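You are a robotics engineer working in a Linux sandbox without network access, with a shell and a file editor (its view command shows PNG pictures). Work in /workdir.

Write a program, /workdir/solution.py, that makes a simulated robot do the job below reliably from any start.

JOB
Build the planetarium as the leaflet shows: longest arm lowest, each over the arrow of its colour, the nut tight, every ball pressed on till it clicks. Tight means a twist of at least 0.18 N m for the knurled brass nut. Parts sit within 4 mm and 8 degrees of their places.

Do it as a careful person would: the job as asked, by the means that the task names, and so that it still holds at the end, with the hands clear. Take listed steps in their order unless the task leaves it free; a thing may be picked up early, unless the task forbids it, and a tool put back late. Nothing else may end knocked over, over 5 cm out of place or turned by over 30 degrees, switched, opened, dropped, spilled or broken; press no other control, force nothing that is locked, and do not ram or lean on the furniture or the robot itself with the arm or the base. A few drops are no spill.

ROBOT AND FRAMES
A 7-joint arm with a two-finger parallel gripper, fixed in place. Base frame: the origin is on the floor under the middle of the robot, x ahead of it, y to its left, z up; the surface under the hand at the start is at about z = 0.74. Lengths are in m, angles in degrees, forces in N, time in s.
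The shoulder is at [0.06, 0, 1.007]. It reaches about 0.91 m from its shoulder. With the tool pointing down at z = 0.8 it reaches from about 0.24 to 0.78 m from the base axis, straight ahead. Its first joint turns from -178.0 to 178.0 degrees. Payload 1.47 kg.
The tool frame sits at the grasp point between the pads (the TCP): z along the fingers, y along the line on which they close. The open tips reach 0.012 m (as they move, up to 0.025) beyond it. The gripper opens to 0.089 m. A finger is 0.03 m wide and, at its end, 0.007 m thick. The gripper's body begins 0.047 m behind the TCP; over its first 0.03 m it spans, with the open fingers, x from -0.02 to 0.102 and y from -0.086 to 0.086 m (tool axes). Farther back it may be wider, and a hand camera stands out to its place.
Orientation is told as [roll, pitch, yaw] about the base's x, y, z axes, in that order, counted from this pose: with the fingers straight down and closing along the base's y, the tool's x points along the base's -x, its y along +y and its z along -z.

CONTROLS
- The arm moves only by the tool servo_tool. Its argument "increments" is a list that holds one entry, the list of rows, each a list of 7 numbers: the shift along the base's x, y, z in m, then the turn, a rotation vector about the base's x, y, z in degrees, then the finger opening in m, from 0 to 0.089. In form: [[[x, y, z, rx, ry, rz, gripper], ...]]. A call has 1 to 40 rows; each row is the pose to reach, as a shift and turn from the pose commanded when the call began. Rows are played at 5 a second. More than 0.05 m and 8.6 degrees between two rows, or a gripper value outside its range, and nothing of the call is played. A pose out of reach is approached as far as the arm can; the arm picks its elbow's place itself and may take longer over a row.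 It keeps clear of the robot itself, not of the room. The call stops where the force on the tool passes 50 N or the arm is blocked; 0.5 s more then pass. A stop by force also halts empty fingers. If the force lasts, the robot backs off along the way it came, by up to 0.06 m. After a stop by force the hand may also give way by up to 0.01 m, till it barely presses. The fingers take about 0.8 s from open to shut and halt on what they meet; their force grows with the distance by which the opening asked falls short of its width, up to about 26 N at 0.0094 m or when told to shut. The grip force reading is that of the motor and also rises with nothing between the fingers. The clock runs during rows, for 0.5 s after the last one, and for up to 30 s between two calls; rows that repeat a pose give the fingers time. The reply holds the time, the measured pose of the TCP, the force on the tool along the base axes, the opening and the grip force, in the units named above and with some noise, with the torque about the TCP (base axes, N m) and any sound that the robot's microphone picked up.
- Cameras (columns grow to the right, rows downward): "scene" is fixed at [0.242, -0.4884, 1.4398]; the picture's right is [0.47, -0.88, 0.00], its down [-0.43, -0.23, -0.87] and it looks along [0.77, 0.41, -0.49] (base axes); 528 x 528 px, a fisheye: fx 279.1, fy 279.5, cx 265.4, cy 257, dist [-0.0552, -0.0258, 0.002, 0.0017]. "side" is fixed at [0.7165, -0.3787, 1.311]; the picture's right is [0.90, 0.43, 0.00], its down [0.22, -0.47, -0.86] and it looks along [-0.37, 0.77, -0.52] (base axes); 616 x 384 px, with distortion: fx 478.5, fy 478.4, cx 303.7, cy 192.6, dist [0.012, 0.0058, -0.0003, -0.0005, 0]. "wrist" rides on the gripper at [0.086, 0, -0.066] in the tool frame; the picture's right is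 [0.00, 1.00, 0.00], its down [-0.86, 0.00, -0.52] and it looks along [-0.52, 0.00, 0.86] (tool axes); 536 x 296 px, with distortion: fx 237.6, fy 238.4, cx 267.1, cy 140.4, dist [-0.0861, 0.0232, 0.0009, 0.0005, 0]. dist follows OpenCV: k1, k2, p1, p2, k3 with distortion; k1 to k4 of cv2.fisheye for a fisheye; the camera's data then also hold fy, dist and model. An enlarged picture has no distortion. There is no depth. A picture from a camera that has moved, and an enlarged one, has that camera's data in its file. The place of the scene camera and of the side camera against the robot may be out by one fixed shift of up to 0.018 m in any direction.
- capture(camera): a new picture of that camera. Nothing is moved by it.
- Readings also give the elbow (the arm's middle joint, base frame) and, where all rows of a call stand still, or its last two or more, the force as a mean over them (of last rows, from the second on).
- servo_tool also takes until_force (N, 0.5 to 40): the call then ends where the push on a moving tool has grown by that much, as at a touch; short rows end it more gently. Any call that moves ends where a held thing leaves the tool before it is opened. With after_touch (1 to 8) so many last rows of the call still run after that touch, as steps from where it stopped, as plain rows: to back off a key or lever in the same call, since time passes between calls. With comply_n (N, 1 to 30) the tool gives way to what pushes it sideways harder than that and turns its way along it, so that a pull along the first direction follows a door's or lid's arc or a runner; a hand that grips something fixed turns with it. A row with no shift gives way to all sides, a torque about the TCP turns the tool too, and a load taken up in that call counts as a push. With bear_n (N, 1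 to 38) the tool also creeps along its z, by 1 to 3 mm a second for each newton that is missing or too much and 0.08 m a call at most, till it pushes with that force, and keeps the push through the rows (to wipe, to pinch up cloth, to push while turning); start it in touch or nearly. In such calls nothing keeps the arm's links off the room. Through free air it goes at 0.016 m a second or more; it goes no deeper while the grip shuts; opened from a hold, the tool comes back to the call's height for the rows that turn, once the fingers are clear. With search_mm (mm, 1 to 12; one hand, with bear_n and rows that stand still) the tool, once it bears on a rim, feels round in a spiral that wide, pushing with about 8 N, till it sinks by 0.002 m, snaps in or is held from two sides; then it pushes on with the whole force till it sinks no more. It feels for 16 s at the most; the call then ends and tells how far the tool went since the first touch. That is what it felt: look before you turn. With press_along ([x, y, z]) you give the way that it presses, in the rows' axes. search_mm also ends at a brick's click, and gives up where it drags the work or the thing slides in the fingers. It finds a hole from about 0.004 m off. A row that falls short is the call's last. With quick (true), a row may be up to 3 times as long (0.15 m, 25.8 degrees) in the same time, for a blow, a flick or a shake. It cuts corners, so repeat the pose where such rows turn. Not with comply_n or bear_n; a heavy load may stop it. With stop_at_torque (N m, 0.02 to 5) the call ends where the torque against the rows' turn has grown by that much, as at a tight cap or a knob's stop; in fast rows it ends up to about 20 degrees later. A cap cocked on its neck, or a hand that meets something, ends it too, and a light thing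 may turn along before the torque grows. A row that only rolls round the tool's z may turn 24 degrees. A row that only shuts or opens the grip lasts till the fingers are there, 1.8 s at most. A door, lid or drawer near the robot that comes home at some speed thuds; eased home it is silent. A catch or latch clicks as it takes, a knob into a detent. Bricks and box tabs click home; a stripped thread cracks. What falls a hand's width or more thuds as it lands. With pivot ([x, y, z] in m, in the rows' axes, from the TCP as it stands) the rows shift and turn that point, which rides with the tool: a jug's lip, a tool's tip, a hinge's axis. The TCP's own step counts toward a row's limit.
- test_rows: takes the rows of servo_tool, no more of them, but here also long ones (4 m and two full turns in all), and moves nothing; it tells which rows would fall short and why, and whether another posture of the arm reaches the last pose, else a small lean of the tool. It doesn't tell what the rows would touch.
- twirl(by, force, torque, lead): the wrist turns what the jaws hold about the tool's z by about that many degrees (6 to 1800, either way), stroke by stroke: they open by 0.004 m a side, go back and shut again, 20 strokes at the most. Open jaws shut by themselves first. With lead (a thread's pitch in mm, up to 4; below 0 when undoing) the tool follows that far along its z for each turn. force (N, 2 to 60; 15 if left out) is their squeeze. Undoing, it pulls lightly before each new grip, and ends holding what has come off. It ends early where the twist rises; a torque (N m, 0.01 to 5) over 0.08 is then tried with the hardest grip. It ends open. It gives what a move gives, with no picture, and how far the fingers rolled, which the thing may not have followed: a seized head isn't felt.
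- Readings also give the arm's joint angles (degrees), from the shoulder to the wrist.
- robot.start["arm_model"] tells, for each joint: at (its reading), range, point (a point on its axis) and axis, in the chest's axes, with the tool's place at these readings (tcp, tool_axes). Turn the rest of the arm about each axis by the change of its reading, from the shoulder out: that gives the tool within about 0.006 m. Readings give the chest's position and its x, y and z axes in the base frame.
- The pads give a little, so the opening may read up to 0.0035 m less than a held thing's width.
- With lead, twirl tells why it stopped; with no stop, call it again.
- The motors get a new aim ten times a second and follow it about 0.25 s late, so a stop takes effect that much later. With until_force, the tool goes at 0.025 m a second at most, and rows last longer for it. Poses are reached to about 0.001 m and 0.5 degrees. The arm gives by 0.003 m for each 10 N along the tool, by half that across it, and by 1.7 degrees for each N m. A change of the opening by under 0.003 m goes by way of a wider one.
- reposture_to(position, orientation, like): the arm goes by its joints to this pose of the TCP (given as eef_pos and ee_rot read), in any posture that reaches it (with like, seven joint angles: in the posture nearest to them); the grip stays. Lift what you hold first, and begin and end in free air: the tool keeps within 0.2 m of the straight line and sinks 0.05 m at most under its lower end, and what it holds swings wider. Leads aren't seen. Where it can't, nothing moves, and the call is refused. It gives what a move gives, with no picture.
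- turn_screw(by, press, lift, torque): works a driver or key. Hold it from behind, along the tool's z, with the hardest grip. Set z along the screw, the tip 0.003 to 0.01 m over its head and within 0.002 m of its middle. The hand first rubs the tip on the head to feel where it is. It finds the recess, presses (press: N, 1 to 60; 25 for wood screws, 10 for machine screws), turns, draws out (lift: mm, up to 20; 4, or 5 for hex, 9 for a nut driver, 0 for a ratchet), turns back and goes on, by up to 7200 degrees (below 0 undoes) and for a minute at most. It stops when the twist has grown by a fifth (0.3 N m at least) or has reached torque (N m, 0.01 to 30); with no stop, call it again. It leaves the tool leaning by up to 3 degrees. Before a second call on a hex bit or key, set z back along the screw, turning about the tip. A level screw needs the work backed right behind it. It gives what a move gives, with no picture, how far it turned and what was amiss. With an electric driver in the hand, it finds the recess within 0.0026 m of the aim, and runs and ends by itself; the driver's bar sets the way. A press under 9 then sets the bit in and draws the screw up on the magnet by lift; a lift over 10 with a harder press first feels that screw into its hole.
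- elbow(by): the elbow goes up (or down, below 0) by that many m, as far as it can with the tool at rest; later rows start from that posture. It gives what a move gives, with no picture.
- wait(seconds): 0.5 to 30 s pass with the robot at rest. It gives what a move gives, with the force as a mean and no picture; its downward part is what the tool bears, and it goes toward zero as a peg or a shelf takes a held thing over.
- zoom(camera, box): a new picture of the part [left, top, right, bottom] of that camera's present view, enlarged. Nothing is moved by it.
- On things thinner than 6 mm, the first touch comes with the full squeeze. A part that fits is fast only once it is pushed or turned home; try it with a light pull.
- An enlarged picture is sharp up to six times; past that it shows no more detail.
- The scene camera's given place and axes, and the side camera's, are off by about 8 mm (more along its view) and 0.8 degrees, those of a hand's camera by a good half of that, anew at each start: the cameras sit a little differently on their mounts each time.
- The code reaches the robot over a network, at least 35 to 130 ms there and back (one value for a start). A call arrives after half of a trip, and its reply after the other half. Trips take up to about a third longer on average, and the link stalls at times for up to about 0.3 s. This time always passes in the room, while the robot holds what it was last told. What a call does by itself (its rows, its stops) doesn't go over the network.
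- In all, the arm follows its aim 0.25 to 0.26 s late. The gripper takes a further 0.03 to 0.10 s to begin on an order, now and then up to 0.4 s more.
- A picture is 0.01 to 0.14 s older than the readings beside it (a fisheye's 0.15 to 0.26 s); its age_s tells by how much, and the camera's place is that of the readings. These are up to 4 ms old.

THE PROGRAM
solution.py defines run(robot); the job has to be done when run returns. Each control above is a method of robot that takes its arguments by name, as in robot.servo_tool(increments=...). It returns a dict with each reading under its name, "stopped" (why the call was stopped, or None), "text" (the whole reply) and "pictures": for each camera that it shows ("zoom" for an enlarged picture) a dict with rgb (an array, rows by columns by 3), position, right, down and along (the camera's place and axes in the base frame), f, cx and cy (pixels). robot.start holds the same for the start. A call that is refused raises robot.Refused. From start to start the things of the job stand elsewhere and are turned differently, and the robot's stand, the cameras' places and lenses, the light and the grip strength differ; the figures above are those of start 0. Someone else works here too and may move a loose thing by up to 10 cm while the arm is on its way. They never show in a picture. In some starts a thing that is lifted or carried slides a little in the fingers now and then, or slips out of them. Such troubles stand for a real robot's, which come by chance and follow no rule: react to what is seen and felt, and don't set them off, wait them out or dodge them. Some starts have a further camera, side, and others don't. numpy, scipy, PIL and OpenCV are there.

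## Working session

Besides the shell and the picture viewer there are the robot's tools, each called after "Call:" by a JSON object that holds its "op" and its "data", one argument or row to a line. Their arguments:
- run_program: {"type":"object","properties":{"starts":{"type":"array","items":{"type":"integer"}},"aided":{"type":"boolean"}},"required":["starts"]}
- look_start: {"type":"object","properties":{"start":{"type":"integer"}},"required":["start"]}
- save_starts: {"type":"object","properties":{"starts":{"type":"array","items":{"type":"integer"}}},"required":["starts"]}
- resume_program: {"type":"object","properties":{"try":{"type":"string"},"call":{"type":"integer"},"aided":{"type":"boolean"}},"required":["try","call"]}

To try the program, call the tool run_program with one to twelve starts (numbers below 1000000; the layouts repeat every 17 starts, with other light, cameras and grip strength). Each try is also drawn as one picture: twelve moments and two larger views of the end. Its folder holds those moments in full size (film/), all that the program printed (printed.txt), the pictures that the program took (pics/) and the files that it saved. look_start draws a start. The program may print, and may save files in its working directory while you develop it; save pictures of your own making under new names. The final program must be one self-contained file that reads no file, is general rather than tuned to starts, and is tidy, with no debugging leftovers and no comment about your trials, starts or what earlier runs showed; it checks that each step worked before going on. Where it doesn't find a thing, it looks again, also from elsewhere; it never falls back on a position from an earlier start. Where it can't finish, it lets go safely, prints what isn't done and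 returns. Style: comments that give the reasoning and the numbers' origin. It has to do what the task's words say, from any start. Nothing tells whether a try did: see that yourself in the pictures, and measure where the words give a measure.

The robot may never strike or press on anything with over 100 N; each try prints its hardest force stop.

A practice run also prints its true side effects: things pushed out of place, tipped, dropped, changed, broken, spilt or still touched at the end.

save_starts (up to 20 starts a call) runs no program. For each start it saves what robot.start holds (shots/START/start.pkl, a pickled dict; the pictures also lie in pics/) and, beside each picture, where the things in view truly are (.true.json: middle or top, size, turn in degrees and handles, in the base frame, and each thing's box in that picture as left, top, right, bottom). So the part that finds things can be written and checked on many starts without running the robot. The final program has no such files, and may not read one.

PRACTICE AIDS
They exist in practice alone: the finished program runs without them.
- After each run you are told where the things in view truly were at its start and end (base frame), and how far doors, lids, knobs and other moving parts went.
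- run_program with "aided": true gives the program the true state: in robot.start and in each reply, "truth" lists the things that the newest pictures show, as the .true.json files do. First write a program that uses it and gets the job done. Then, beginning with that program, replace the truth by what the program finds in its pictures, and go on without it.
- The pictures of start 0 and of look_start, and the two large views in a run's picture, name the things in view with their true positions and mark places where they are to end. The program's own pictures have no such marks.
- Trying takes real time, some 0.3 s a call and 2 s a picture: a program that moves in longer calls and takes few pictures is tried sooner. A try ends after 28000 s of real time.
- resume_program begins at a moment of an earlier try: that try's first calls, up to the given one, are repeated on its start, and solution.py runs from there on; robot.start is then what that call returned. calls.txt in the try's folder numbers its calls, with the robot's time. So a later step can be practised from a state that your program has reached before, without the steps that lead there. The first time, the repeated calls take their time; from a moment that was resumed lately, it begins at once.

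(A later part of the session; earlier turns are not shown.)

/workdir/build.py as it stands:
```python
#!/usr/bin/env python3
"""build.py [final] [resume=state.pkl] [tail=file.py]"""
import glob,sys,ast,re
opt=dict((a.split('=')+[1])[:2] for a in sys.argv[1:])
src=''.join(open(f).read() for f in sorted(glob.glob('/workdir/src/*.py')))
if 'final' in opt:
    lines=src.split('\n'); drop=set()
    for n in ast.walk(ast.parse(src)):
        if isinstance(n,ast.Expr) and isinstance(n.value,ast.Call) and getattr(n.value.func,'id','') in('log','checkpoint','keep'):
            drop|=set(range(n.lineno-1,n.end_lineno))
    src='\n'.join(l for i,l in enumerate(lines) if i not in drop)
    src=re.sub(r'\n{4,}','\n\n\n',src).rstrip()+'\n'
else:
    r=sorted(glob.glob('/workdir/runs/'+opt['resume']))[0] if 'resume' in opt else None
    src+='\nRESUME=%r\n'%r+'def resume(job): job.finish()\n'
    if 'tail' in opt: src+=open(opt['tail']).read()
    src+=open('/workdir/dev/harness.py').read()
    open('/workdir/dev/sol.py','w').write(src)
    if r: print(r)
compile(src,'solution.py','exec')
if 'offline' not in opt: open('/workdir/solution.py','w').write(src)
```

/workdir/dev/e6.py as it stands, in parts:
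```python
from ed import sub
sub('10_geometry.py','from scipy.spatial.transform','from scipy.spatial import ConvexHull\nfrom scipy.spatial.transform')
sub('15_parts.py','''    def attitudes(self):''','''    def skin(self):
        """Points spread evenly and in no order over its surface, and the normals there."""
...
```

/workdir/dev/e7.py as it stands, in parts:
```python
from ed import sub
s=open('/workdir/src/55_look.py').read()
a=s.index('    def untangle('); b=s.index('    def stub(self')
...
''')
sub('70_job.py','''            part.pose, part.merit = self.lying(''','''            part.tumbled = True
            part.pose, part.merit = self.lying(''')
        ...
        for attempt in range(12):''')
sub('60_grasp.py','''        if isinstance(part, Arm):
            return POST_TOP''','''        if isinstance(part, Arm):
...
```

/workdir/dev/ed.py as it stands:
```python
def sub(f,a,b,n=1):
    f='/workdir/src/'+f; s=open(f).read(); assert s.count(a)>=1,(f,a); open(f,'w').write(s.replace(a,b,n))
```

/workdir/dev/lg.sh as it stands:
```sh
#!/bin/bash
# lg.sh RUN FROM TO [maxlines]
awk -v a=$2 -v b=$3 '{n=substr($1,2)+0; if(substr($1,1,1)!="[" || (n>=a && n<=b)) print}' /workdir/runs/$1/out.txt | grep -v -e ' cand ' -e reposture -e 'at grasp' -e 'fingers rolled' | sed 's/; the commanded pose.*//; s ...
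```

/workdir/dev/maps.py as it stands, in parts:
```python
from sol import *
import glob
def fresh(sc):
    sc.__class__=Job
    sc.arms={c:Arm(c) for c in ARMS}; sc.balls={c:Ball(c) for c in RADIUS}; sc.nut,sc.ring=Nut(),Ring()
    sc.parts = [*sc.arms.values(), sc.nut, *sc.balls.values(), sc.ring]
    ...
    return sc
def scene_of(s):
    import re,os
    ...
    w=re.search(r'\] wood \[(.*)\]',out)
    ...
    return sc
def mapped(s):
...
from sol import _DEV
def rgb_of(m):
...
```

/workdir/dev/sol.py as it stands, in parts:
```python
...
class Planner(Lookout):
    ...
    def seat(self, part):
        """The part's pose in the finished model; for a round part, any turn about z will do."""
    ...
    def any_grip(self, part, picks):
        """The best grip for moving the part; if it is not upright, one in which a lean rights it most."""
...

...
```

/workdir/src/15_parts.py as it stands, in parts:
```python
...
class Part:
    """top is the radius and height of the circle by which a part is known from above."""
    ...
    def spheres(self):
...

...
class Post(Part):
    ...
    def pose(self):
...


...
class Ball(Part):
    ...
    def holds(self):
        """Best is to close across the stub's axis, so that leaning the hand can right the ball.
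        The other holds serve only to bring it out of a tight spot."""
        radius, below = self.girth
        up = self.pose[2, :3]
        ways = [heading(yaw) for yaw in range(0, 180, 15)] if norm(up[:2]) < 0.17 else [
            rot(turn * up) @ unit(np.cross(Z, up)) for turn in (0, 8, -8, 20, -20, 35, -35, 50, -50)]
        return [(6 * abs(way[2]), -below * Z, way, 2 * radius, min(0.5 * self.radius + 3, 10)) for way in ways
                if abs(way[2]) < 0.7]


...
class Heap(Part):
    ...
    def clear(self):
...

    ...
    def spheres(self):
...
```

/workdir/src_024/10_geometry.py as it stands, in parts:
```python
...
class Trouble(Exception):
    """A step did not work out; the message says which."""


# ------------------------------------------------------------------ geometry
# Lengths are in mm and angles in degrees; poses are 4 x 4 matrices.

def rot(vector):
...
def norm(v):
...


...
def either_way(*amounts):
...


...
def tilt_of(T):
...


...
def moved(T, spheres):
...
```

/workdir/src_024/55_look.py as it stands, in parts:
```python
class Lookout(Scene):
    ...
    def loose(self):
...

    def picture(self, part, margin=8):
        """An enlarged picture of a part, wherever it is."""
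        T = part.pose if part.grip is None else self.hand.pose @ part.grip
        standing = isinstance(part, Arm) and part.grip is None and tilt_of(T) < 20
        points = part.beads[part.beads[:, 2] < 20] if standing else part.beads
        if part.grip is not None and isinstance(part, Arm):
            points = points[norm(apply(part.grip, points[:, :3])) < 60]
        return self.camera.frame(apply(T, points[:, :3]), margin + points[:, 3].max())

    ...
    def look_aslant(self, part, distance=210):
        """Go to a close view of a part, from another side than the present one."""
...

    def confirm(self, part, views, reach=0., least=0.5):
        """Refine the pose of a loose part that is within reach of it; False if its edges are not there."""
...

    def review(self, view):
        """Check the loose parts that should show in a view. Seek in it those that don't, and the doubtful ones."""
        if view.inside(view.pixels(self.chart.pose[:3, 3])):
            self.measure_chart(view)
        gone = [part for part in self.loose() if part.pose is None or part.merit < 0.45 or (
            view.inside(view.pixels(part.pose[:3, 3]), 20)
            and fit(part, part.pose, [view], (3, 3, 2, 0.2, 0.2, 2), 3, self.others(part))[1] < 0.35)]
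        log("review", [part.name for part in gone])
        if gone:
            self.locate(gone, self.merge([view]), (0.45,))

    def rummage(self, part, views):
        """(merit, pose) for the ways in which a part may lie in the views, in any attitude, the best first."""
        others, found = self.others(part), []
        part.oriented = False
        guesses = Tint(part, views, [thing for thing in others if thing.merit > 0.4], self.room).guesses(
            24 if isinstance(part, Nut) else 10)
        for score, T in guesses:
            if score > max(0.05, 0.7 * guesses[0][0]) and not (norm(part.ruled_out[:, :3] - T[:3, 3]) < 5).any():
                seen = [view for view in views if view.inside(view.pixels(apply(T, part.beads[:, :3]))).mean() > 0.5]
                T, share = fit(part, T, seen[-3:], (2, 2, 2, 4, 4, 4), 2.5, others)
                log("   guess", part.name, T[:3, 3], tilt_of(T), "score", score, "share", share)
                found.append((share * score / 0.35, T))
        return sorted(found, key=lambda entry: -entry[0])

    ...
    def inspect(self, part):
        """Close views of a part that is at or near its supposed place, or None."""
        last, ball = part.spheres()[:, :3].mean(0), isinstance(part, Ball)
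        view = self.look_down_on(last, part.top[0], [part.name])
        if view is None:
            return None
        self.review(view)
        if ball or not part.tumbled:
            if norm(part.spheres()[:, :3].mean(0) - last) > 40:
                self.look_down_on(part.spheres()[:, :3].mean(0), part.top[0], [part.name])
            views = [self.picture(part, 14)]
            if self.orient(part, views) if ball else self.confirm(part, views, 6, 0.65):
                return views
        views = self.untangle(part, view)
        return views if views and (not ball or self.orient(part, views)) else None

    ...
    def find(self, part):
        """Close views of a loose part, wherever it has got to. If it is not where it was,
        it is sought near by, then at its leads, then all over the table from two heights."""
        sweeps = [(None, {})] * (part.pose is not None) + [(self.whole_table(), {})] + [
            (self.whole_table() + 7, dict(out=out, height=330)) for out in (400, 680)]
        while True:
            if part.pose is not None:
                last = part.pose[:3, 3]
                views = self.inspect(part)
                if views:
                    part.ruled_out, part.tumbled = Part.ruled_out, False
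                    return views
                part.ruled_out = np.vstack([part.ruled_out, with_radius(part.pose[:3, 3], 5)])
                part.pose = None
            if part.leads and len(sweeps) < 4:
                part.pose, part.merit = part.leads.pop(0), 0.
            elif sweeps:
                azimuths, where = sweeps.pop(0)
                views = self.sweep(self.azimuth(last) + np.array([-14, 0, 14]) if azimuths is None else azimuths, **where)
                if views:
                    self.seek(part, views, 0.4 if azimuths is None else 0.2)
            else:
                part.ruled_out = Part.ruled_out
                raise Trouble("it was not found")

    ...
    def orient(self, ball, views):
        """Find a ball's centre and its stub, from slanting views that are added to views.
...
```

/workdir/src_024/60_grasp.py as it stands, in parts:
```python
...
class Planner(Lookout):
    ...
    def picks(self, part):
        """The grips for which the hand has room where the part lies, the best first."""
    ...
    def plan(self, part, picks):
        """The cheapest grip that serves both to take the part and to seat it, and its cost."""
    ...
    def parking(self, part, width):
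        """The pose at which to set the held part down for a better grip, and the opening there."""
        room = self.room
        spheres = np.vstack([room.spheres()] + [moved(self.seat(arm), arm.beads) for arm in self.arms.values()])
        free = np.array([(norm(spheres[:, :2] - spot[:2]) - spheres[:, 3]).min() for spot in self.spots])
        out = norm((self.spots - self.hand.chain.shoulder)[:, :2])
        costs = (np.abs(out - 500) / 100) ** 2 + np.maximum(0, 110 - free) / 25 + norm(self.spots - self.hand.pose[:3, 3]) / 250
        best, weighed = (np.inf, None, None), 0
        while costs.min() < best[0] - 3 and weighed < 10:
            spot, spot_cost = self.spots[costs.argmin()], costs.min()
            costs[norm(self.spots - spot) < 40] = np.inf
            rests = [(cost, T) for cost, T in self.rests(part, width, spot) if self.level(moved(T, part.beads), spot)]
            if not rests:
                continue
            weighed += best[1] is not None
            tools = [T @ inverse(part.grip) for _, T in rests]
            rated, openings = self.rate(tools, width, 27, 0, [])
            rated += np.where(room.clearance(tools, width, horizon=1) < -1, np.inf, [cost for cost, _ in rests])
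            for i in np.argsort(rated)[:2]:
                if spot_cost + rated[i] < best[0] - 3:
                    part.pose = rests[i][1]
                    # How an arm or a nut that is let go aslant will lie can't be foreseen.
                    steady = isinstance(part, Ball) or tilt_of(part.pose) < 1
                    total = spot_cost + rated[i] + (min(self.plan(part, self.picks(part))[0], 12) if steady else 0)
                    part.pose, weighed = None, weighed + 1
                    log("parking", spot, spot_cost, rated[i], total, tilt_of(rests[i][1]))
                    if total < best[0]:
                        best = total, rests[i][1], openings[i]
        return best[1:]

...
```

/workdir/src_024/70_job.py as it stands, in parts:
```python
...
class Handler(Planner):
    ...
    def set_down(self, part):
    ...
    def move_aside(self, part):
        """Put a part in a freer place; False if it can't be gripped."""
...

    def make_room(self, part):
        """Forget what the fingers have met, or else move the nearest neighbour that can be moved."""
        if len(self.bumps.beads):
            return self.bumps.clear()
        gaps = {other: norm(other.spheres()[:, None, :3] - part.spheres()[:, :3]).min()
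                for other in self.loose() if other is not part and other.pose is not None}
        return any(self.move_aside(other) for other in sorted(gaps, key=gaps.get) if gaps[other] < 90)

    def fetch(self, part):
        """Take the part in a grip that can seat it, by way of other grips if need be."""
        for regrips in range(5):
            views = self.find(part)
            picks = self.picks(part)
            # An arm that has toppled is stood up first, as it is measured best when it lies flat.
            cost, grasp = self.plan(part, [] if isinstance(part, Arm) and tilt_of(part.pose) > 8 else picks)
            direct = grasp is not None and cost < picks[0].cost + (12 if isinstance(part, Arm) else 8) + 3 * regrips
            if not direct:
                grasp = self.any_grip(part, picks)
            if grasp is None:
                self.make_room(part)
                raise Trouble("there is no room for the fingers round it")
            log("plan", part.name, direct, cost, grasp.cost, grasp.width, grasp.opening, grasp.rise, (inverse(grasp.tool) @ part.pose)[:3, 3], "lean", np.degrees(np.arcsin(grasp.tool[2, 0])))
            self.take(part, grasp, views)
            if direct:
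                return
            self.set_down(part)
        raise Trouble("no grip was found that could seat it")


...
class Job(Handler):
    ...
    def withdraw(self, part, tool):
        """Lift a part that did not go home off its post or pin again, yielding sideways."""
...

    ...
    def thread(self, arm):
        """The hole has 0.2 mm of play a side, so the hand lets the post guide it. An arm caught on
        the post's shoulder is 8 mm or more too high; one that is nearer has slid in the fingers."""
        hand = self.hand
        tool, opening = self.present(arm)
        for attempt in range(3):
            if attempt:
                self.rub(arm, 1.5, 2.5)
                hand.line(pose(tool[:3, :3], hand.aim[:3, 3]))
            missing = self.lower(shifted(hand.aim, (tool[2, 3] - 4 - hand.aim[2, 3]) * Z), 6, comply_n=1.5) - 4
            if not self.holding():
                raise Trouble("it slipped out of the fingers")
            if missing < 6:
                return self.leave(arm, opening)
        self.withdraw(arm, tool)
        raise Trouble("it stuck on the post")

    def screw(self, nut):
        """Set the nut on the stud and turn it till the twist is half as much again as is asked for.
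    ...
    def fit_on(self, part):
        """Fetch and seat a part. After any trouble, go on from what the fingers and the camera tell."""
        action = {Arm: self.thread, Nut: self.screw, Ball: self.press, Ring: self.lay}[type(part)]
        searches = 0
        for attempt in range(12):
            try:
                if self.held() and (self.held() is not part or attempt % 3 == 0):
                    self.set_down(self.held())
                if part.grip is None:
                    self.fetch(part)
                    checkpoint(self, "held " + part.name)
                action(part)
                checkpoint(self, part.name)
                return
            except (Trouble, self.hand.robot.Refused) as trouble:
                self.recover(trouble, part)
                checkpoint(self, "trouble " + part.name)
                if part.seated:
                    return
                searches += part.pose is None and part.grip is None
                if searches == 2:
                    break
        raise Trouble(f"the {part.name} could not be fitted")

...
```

```bash
cd /workdir/dev; cat > e1.py <<'EOF'
from ed import sub
sub('10_geometry.py','''    """A step did not work out; the message says which."""
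''','''    """A step did not work out; the message says which."""


class Impasse(Trouble):
    """All the ways round a trouble have been tried."""
''')
sub('15_parts.py','''for turn in (0, 8, -8, 20, -20, 35, -35, 50, -50)]''','''for turn in either_way(8, 20, 35, 50, 70) + [90]]''')
sub('15_parts.py','''                if abs(way[2]) < 0.7]''','''                if abs(way[2]) < 0.73]''')
sub('55_look.py','''    def review(self, view):''','''    def stands(self, part, views):
        """Whether the part stands upright near its place. Sheen can blot out a third of its edges,
        but a toppled part may fit that well from one side, so a poor fit gets a second view."""
        if self.confirm(part, views, 6, 0.65):
            return True
        if not self.confirm(part, views, 6):
            return False
        self.look_aslant(part, 260)
        views.append(self.picture(part, 14))
        return self.confirm(part, views, least=0.55)

    def review(self, view):''')
sub('55_look.py','''self.orient(part, views) if ball else self.confirm(part, views, 6, 0.65):''','''self.orient(part, views) if ball else self.stands(part, views):''')
sub('55_look.py','''                found.append((share * score / 0.35, T))''','''                # An arm's outline, seen from several sides, is proof enough where its tint is dull.
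                found.append((share * max(score / 0.35, 0.75 * (isinstance(part, Arm) and 1 < len(seen) == len(views))), T))''')
sub('55_look.py','''                    part.ruled_out, part.tumbled = Part.ruled_out, False
''','''                    part.ruled_out, part.tumbled = Part.ruled_out, False
                    for other, gap in self.neighbours(part, part.spheres()):
                        if gap < -5 and other.merit < 1:        # it was mistaken for this one
                            other.pose = None
''')
sub('55_look.py','''                raise Trouble("it was not found")''','''                raise Impasse("it was not found")''')
sub('55_look.py','''    def picture(self, part, margin=8):''','''    def neighbours(self, part, spheres):
        """The other loose parts with their distances from the spheres, the nearest first."""
        gaps = {other: (norm(spheres[:, None, :3] - other.spheres()[:, :3]) - spheres[:, 3:] - other.spheres()[:, 3]).min()
                for other in self.loose() if other is not part and other.pose is not None}
        return sorted(gaps.items(), key=lambda item: item[1])

    def picture(self, part, margin=8):''')
sub('70_job.py','''    def make_room(self, part):
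        """Forget what the fingers have met, or else move the nearest neighbour that can be moved."""
        if len(self.bumps.beads):
            return self.bumps.clear()
        gaps = {other: norm(other.spheres()[:, None, :3] - part.spheres()[:, :3]).min()
                for other in self.loose() if other is not part and other.pose is not None}
        return any(self.move_aside(other) for other in sorted(gaps, key=gaps.get) if gaps[other] < 90)
''','''    def make_room(self, part, T):
        """Forget what the fingers have met, or else move the nearest neighbour that the part has in that pose."""
        if len(self.bumps.beads):
            return self.bumps.clear()
        return any(self.move_aside(other) for other, gap in self.neighbours(part, moved(T, part.beads)) if gap < 75)
''')
sub('70_job.py','''            if not direct:
                grasp = self.any_grip(part, picks)
            if grasp is None:
                self.make_room(part)
''','''            # If it has been set down upright in a free place and still no grip serves, its seat is blocked.
            if regrips and grasp is None and tilt_of(part.pose) < 8 and self.make_room(part, self.seat(part)):
                continue
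            if not direct:
                grasp = self.any_grip(part, picks)
            if grasp is None:
                self.make_room(part, part.pose)
''')
sub('70_job.py','''        raise Trouble("no grip was found that could seat it")''','''        raise Impasse("no grip was found that could seat it")''')
sub('70_job.py','''        searches = 0
''','''        impasses = 0
''')
sub('70_job.py','''                searches += part.pose is None and part.grip is None
                if searches == 2:''','''                impasses += isinstance(trouble, Impasse)
                if impasses == 2:''')
EOF
python3 e1.py; cd ..; python3 build.py offline; dev/lg.sh 024_start115 72 218 110 190 | grep -v -e guess -e parking -e "found" -e fenced -e confirm -e lead
```

```text
[72 70s] peg tray 0.91
[72 70s] [527.52 -135.43 740.89] 0.01 0.74
[72 70s] plain tray 0.89
[72 70s] [528.29 454.28 740.89] -0.01 0.81
[72 70s] leaflet 0.81
[72 70s] [777.65 228.99 740.89] -95.93 [-0. 0. 0.07] 0.83
[72 70s] slate [37.04 31.24 44.9] wood [43.38 23.1]
[72 70s] slate [36.92 31.39 44.29] wood [43.38 23.1]
[76 91s] chart 1.0 [643.6 135.09 740.89] [0.31 -0.11 0.] [-0. -0. 0.06]
[79 110s] review ['orange planet']
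[80 110s] plan blue arm False 13.84 0.0 28 42.0 42 [0.01 0. 25.97] lean -0.0
[86 129s] lower [0.57 0.37 0.42] [0.32 0.17 -0.13]
[89 133s] shut 28.0 [0.09 -0.19 -0.01]
[91 136s] grip blue arm 0.77 [-0.01 0.14 24.23] [-0.1 0.18 -1.57] [0.02 1.24 -0.02] 28.0
[96 176s] stopped in row 7: force
[96 176s] lower [0.03 -0.01 2.93] [0.2 -0.1 -1.]
[101 183s] chart 0.99 [642.66 135.14 740.89] [-0.95 0.05 0.] [-0. 0. -0.1]
[101 183s] review ['orange planet']
[102 183s] plan blue arm False 16.1 0.01 28 42.0 42 [-0.01 0. 25.97] lean 0.0
[107 199s] lower [-0.12 -0.44 -0.66] [-0.44 -0.26 -0.01]
[108 201s] shut 28.0 [0.04 0. 0.35]
[110 204s] grip blue arm 0.76 [-0.34 -0.05 24.91] [-0.09 -0.07 -0.6] [0.03 -0.48 -0.07] 28.0
[114 237s] stopped in row 6: force
[114 237s] lower [-0.2 -0.43 3.87] [0.2 0.1 0.9]
[119 244s] review ['orange planet']
[120 244s] plan blue arm True 15.37 5.8 10 18.0 42 [33.87 0. 38.78] lean 15.0
[126 263s] lower [0.37 -0.31 -0.06] [0.19 0.02 0.1]
[127 265s] shut 10.1 [0.03 0.02 0.16]
[132 277s] grip blue arm 0.79 [34.31 0.04 38.71] [-0.22 0.05 -0.1] [-0.03 0.36 0.15] 10.1
[133 277s] chart 1.0 [643.3 135.31 740.89] [0.65 0.17 -0.] [0. -0. 0.09]
[135 280s] over seat [0.3 0.1 107.86] 0.07
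[136 282s] stopped in row 6: force
[136 282s] lower [0.3 0.6 94.46] [0.1 0.1 0.7]
[137 284s] rubbed [-0.68 0.69 -9.27] [-3.2 -0.2 -0.2]
[139 287s] stopped in row 4: force
[139 287s] lower [-0.9 -1.4 79.16] [0. 0.5 -2.1]
[140 289s] rubbed [0.42 0.06 -0.3] [-4.3 -2.6 2.4]
[141 292s] rubbed [-0.01 0.53 -1.08] [2. -2.3 2.6]
[142 294s] rubbed [0.01 0.12 -1.35] [2.1 -0.2 3.4]
[143 296s] rubbed [-0.16 0.32 -2.6] [-3.2 -0.3 4.3]
[145 298s] stopped in row 3: force
[145 298s] lower [-1.3 -0.9 74.66] [1.9 -1.6 -0.4]
[146 301s] TROUBLE blue arm it stuck on the post
[150 305s] grip blue arm 0.83 [35.17 0.03 34.6] [-0.23 -0.02 -4.19] [-0.05 0.56 0.33] 10.1
[151 305s] chart 1.0 [643.05 134.74 740.89] [-0.25 -0.57 -0.] [0. -0. -0.23]
[154 310s] over seat [-0.29 0.13 108.84] 0.43
[155 312s] stopped in row 6: force
[155 312s] lower [-0.09 0.83 95.24] [1. 0.2 -1.]
```

```bash
cd /workdir; dev/lg.sh 024_start115 155 246 110 170 | grep -v -e guess -e "found" -e fenced -e confirm -e lead; grep -c "stuck on the post" runs/02[34]*/out.txt | grep -v ":0"; grep -h "plan blue arm True" runs/02[34]*/out.txt | cut -c1-110
```

```text
[155 312s] stopped in row 6: force
[155 312s] lower [-0.09 0.83 95.24] [1. 0.2 -1.]
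[156 314s] rubbed [-0.41 0.91 -5.93] [-3.7 0.1 0.5]
[158 316s] stopped in row 4: force
[158 316s] lower [-0.5 -1.2 82.64] [-0.8 -0.5 -1.4]
[159 319s] rubbed [0.01 -0.16 -0.38] [-2.4 -2.5 4.]
[160 321s] rubbed [-0.03 0.11 -0.65] [0.5 -2.1 1.8]
[161 324s] rubbed [-0.24 0.13 -1.17] [2.1 0.8 2.1]
[162 326s] rubbed [-0.26 0.27 -1.95] [-1.2 -0.8 3.2]
[164 328s] stopped in row 2: force
[164 328s] lower [-0.5 -0.6 79.34] [1.8 -0.3 -0.4]
[165 330s] TROUBLE blue arm it stuck on the post
[169 335s] grip blue arm 0.77 [35.45 -0.01 33.06] [-0.1 -0.04 -1.56] [-0.01 0.37 0.12] 10.1
[170 335s] chart 1.0 [642.31 134.36 740.88] [-0.74 -0.38 -0.] [0. -0. -0.54]
[172 338s] over seat [-0.13 -0.29 108.82] 0.37
[173 340s] stopped in row 6: force
[173 340s] lower [-0.13 0.71 96.52] [-1.2 0.3 -0.2]
[174 342s] rubbed [-0.39 0.22 -0.73] [-3.2 0.1 3.2]
[175 345s] rubbed [-0.59 0.61 -8.15] [-0.6 1.4 0.4]
[177 347s] stopped in row 3: force
[177 347s] lower [1. 0.4 83.62] [-0.7 2.1 -0.7]
[178 349s] rubbed [0.13 0. -0.11] [-1.2 -1. 2.4]
[179 352s] rubbed [0.03 0.04 -1.03] [1.8 -1.2 0.1]
[180 354s] rubbed [-0.12 0.07 -1.55] [2.2 0.5 4.]
[181 357s] rubbed [-0.08 0.02 -2.38] [-1.6 -0.7 4.6]
[183 359s] stopped in row 5: force
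[183 359s] lower [-0.5 -0.5 66.02] [2.6 -0.3 -3.1]
[184 362s] TROUBLE blue arm it stuck on the post
[186 364s] grip blue arm 0.81 [35.39 0.02 33.18] [-0.03 0.02 0.13] [0.03 0.28 -0.01] 10.1
[186 364s] parking [474.91 145.45 740.89] 3.24 0.0 13.58 0.0
[186 364s] parking [516.91 187.45 740.89] 3.42 0.33 14.13 0.0
[186 364s] parking [411.91 271.45 740.89] 3.51 2.91 17.81 0.0
[186 364s] parking [432.91 -463.55 740.89] 3.67 0.0 14.02 0.0
[186 364s] parking [432.91 -463.55 740.89] 3.67 0.0 14.02 0.0
[186 364s] parking [537.91 61.45 740.89] 3.87 0.0 14.22 0.0
[190 401s] lower [0.06 0.74 3.15] [0.56 -0.39 2.83]
[195 409s] review ['orange planet']
[196 409s] plan blue arm True 10.59 1.01 10 24.0 42 [46.97 0. 26.08] lean 0.0
[203 427s] lower [0.23 0.25 -1.59] [0.01 0.21 0.11]
[205 429s] shut 9.8 [0.14 -0.14 -0.09]
[209 436s] grip blue arm 0.66 [47.14 0.09 27.25] [-0.18 0.08 1.65] [-0.01 0.36 0.26] 9.8
[210 436s] chart 1.0 [642.26 134.07 740.88] [-0.05 -0.29 -0.] [0. 0. 0.]
[213 441s] over seat [-0.27 -0.16 108.92] 0.24
[214 446s] stopped in row 24: force
[214 446s] lower [0.33 0.84 4.72] [0.2 0.2 -0.1]
[217 450s] chart 1.0 [642.4 134.5 740.87] [0.14 0.44 -0.] [0. 0. -0.02]
[218 450s] check blue arm 0.82 [-0.03 0.01 -0.89] [-0.13 0.36 0.08]
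[221 455s] review ['orange planet']
[222 455s] plan teal arm True 5.9 2.69 28 42.0 42 [-15.15 0. 27.17] lean 40.0
[227 471s] lower [0.26 -0.33 -0.6] [-0.38 0.03 0.29]
[228 473s] shut 27.9 [0.17 0.19 0.21]
[230 479s] own swing 35 30.0
[235 490s] grip teal arm 0.96 [-15.43 0.2 27.63] [-0.22 0.21 1.12] [0.01 0.52 0.05] 27.9
[236 490s] chart 1.0 [642.22 134.37 740.88] [-0.18 -0.14 0.] [0. 0. 0.03]
[240 496s] over seat [0.08 0.33 97.] 0.35
[241 501s] stopped in row 23: force
[241 501s] lower [0.48 1.43 2.7] [-1.46 0.35 3.28]
[244 505s] chart 1.0 [642.36 134.09 740.88] [0.15 -0.28 -0.] [-0. -0. -0.02]
[245 505s] check teal arm 0.9 [-0. 0.04 0.85] [-0.16 0.23 0.13]
runs/023_start102/out.txt:1
runs/024_start115/out.txt:3
[172 288s] plan blue arm True 10.64 1.45 10 24.0 42 [47.01  0.   26.19] lean 0.0
[84 94s] plan blue arm True 10.49 1.2 10 24.0 42 [47.    0.   26.02] lean -0.0
[80 103s] plan blue arm True 12.91 3.31 10 24.0 42 [33.86  0.   40.1 ] lean 15.0
[97 128s] plan blue arm True 10.56 1.37 10 24.0 42 [47.01  0.   26.4 ] lean 0.0
[111 157s] plan blue arm True 11.23 1.77 10 24.0 42 [47.    0.   25.89] lean 0.0
[97 119s] plan blue arm True 10.5 1.26 10 24.0 42 [47.    0.   26.25] lean 0.0
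[80 98s] plan blue arm True 10.38 1.0 10 24.0 42 [47.    0.   25.88] lean 0.0
[84 120s] plan blue arm True 10.44 1.06 10 24.0 42 [47.    0.   25.94] lean 0.0
[84 118s] plan blue arm True 10.35 1.0 10 24.0 42 [47.    0.   25.85] lean 0.0
[90 138s] plan blue arm True 10.91 1.61 10 24.0 42 [47.    0.   26.69] lean 0.0
[96 126s] plan blue arm True 10.3 1.0 10 24.0 42 [47.01  0.   25.79] lean -0.0
[84 106s] plan blue arm True 10.38 1.06 10 24.0 42 [47.01  0.   25.86] lean 0.0
[115 192s] plan blue arm True 10.23 1.26 10 24.0 42 [28.39  0.   33.67] lean 15.0
[97 135s] plan blue arm True 10.64 1.43 10 24.0 42 [47.    0.   26.57] lean 0.0
[84 112s] plan blue arm True 10.34 1.0 10 24.0 42 [47.    0.   25.84] lean -0.0
[120 219s] plan blue arm True 10.21 1.0 10 24.0 42 [47.02 -0.   25.68] lean 0.0
[101 122s] plan blue arm True 10.35 1.09 10 24.0 42 [47.01  0.   25.92] lean 0.0
[84 110s] plan blue arm True 10.53 1.0 10 24.0 42 [47.    0.   25.84] lean 0.0
[120 244s] plan blue arm True 15.37 5.8 10 18.0 42 [33.87  0.   38.78] lean 15.0
[196 409s] plan blue arm True 10.59 1.01 10 24.0 42 [46.97  0.   26.08] lean 0.0
[84 107s] plan blue arm True 10.36 1.2 10 24.0 42 [47.02 -0.   26.02] lean 0.0
[168 296s] plan blue arm True 10.76 1.54 10 24.0 42 [47.   -0.   26.42] lean 0.0
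[85 107s] plan blue arm True 10.45 1.06 10 24.0 42 [47.   -0.   25.89] lean 0.0
[80 109s] plan blue arm True 12.89 3.31 10 24.0 42 [33.87  0.   40.09] lean 15.0
[97 130s] plan blue arm True 10.45 1.23 10 24.0 42 [47.01 -0.   26.15] lean 0.0
```

```bash
cd /workdir/dev; cat > e1.py <<'EOF'
from ed import sub
sub('70_job.py','''        self.withdraw(arm, tool)
        raise Trouble("it stuck on the post")''','''        self.withdraw(arm, tool)
        if self.width < 20:     # held by its beam, it has pivoted, and a slanting hub jams
            self.set_down(arm)
        raise Trouble("it stuck on the post")''')
sub('60_grasp.py','''                    total = spot_cost + rated[i] + (min(self.plan(part, self.picks(part))[0], 12) if steady else 0)
''','''                    worst = 18 if isinstance(part, Arm) else 12
                    total = spot_cost + rated[i] + (min(self.plan(part, self.picks(part))[0], worst) if steady else 0)
''')
EOF
python3 e1.py; cd ..; python3 build.py offline; cd dev; (python3 fake.py 44 > /tmp/f44.txt 2>&1 &); python3 fake.py 60 2>&1 | tail -8; sleep 20; tail -8 /tmp/f44.txt
```

```text
== 60
  regrasps [] sim 582 real 173 carry 229s, height pct [107.2  172.19 240.   280.  ]
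== 44
```

```bash
sleep 30; cat /tmp/f44.txt; cd /workdir; python3 build.py
```

```text
== 44
```

```bash
for i in $(seq 50); do pgrep -f fake.py >/dev/null || break; sleep 5; done; cat /tmp/f44.txt
```

```text
== 44
  regrasps ['brown planet'] sim 635 real 266 carry 249s, height pct [ 77.17 168.57 202.32 280.  ]
```

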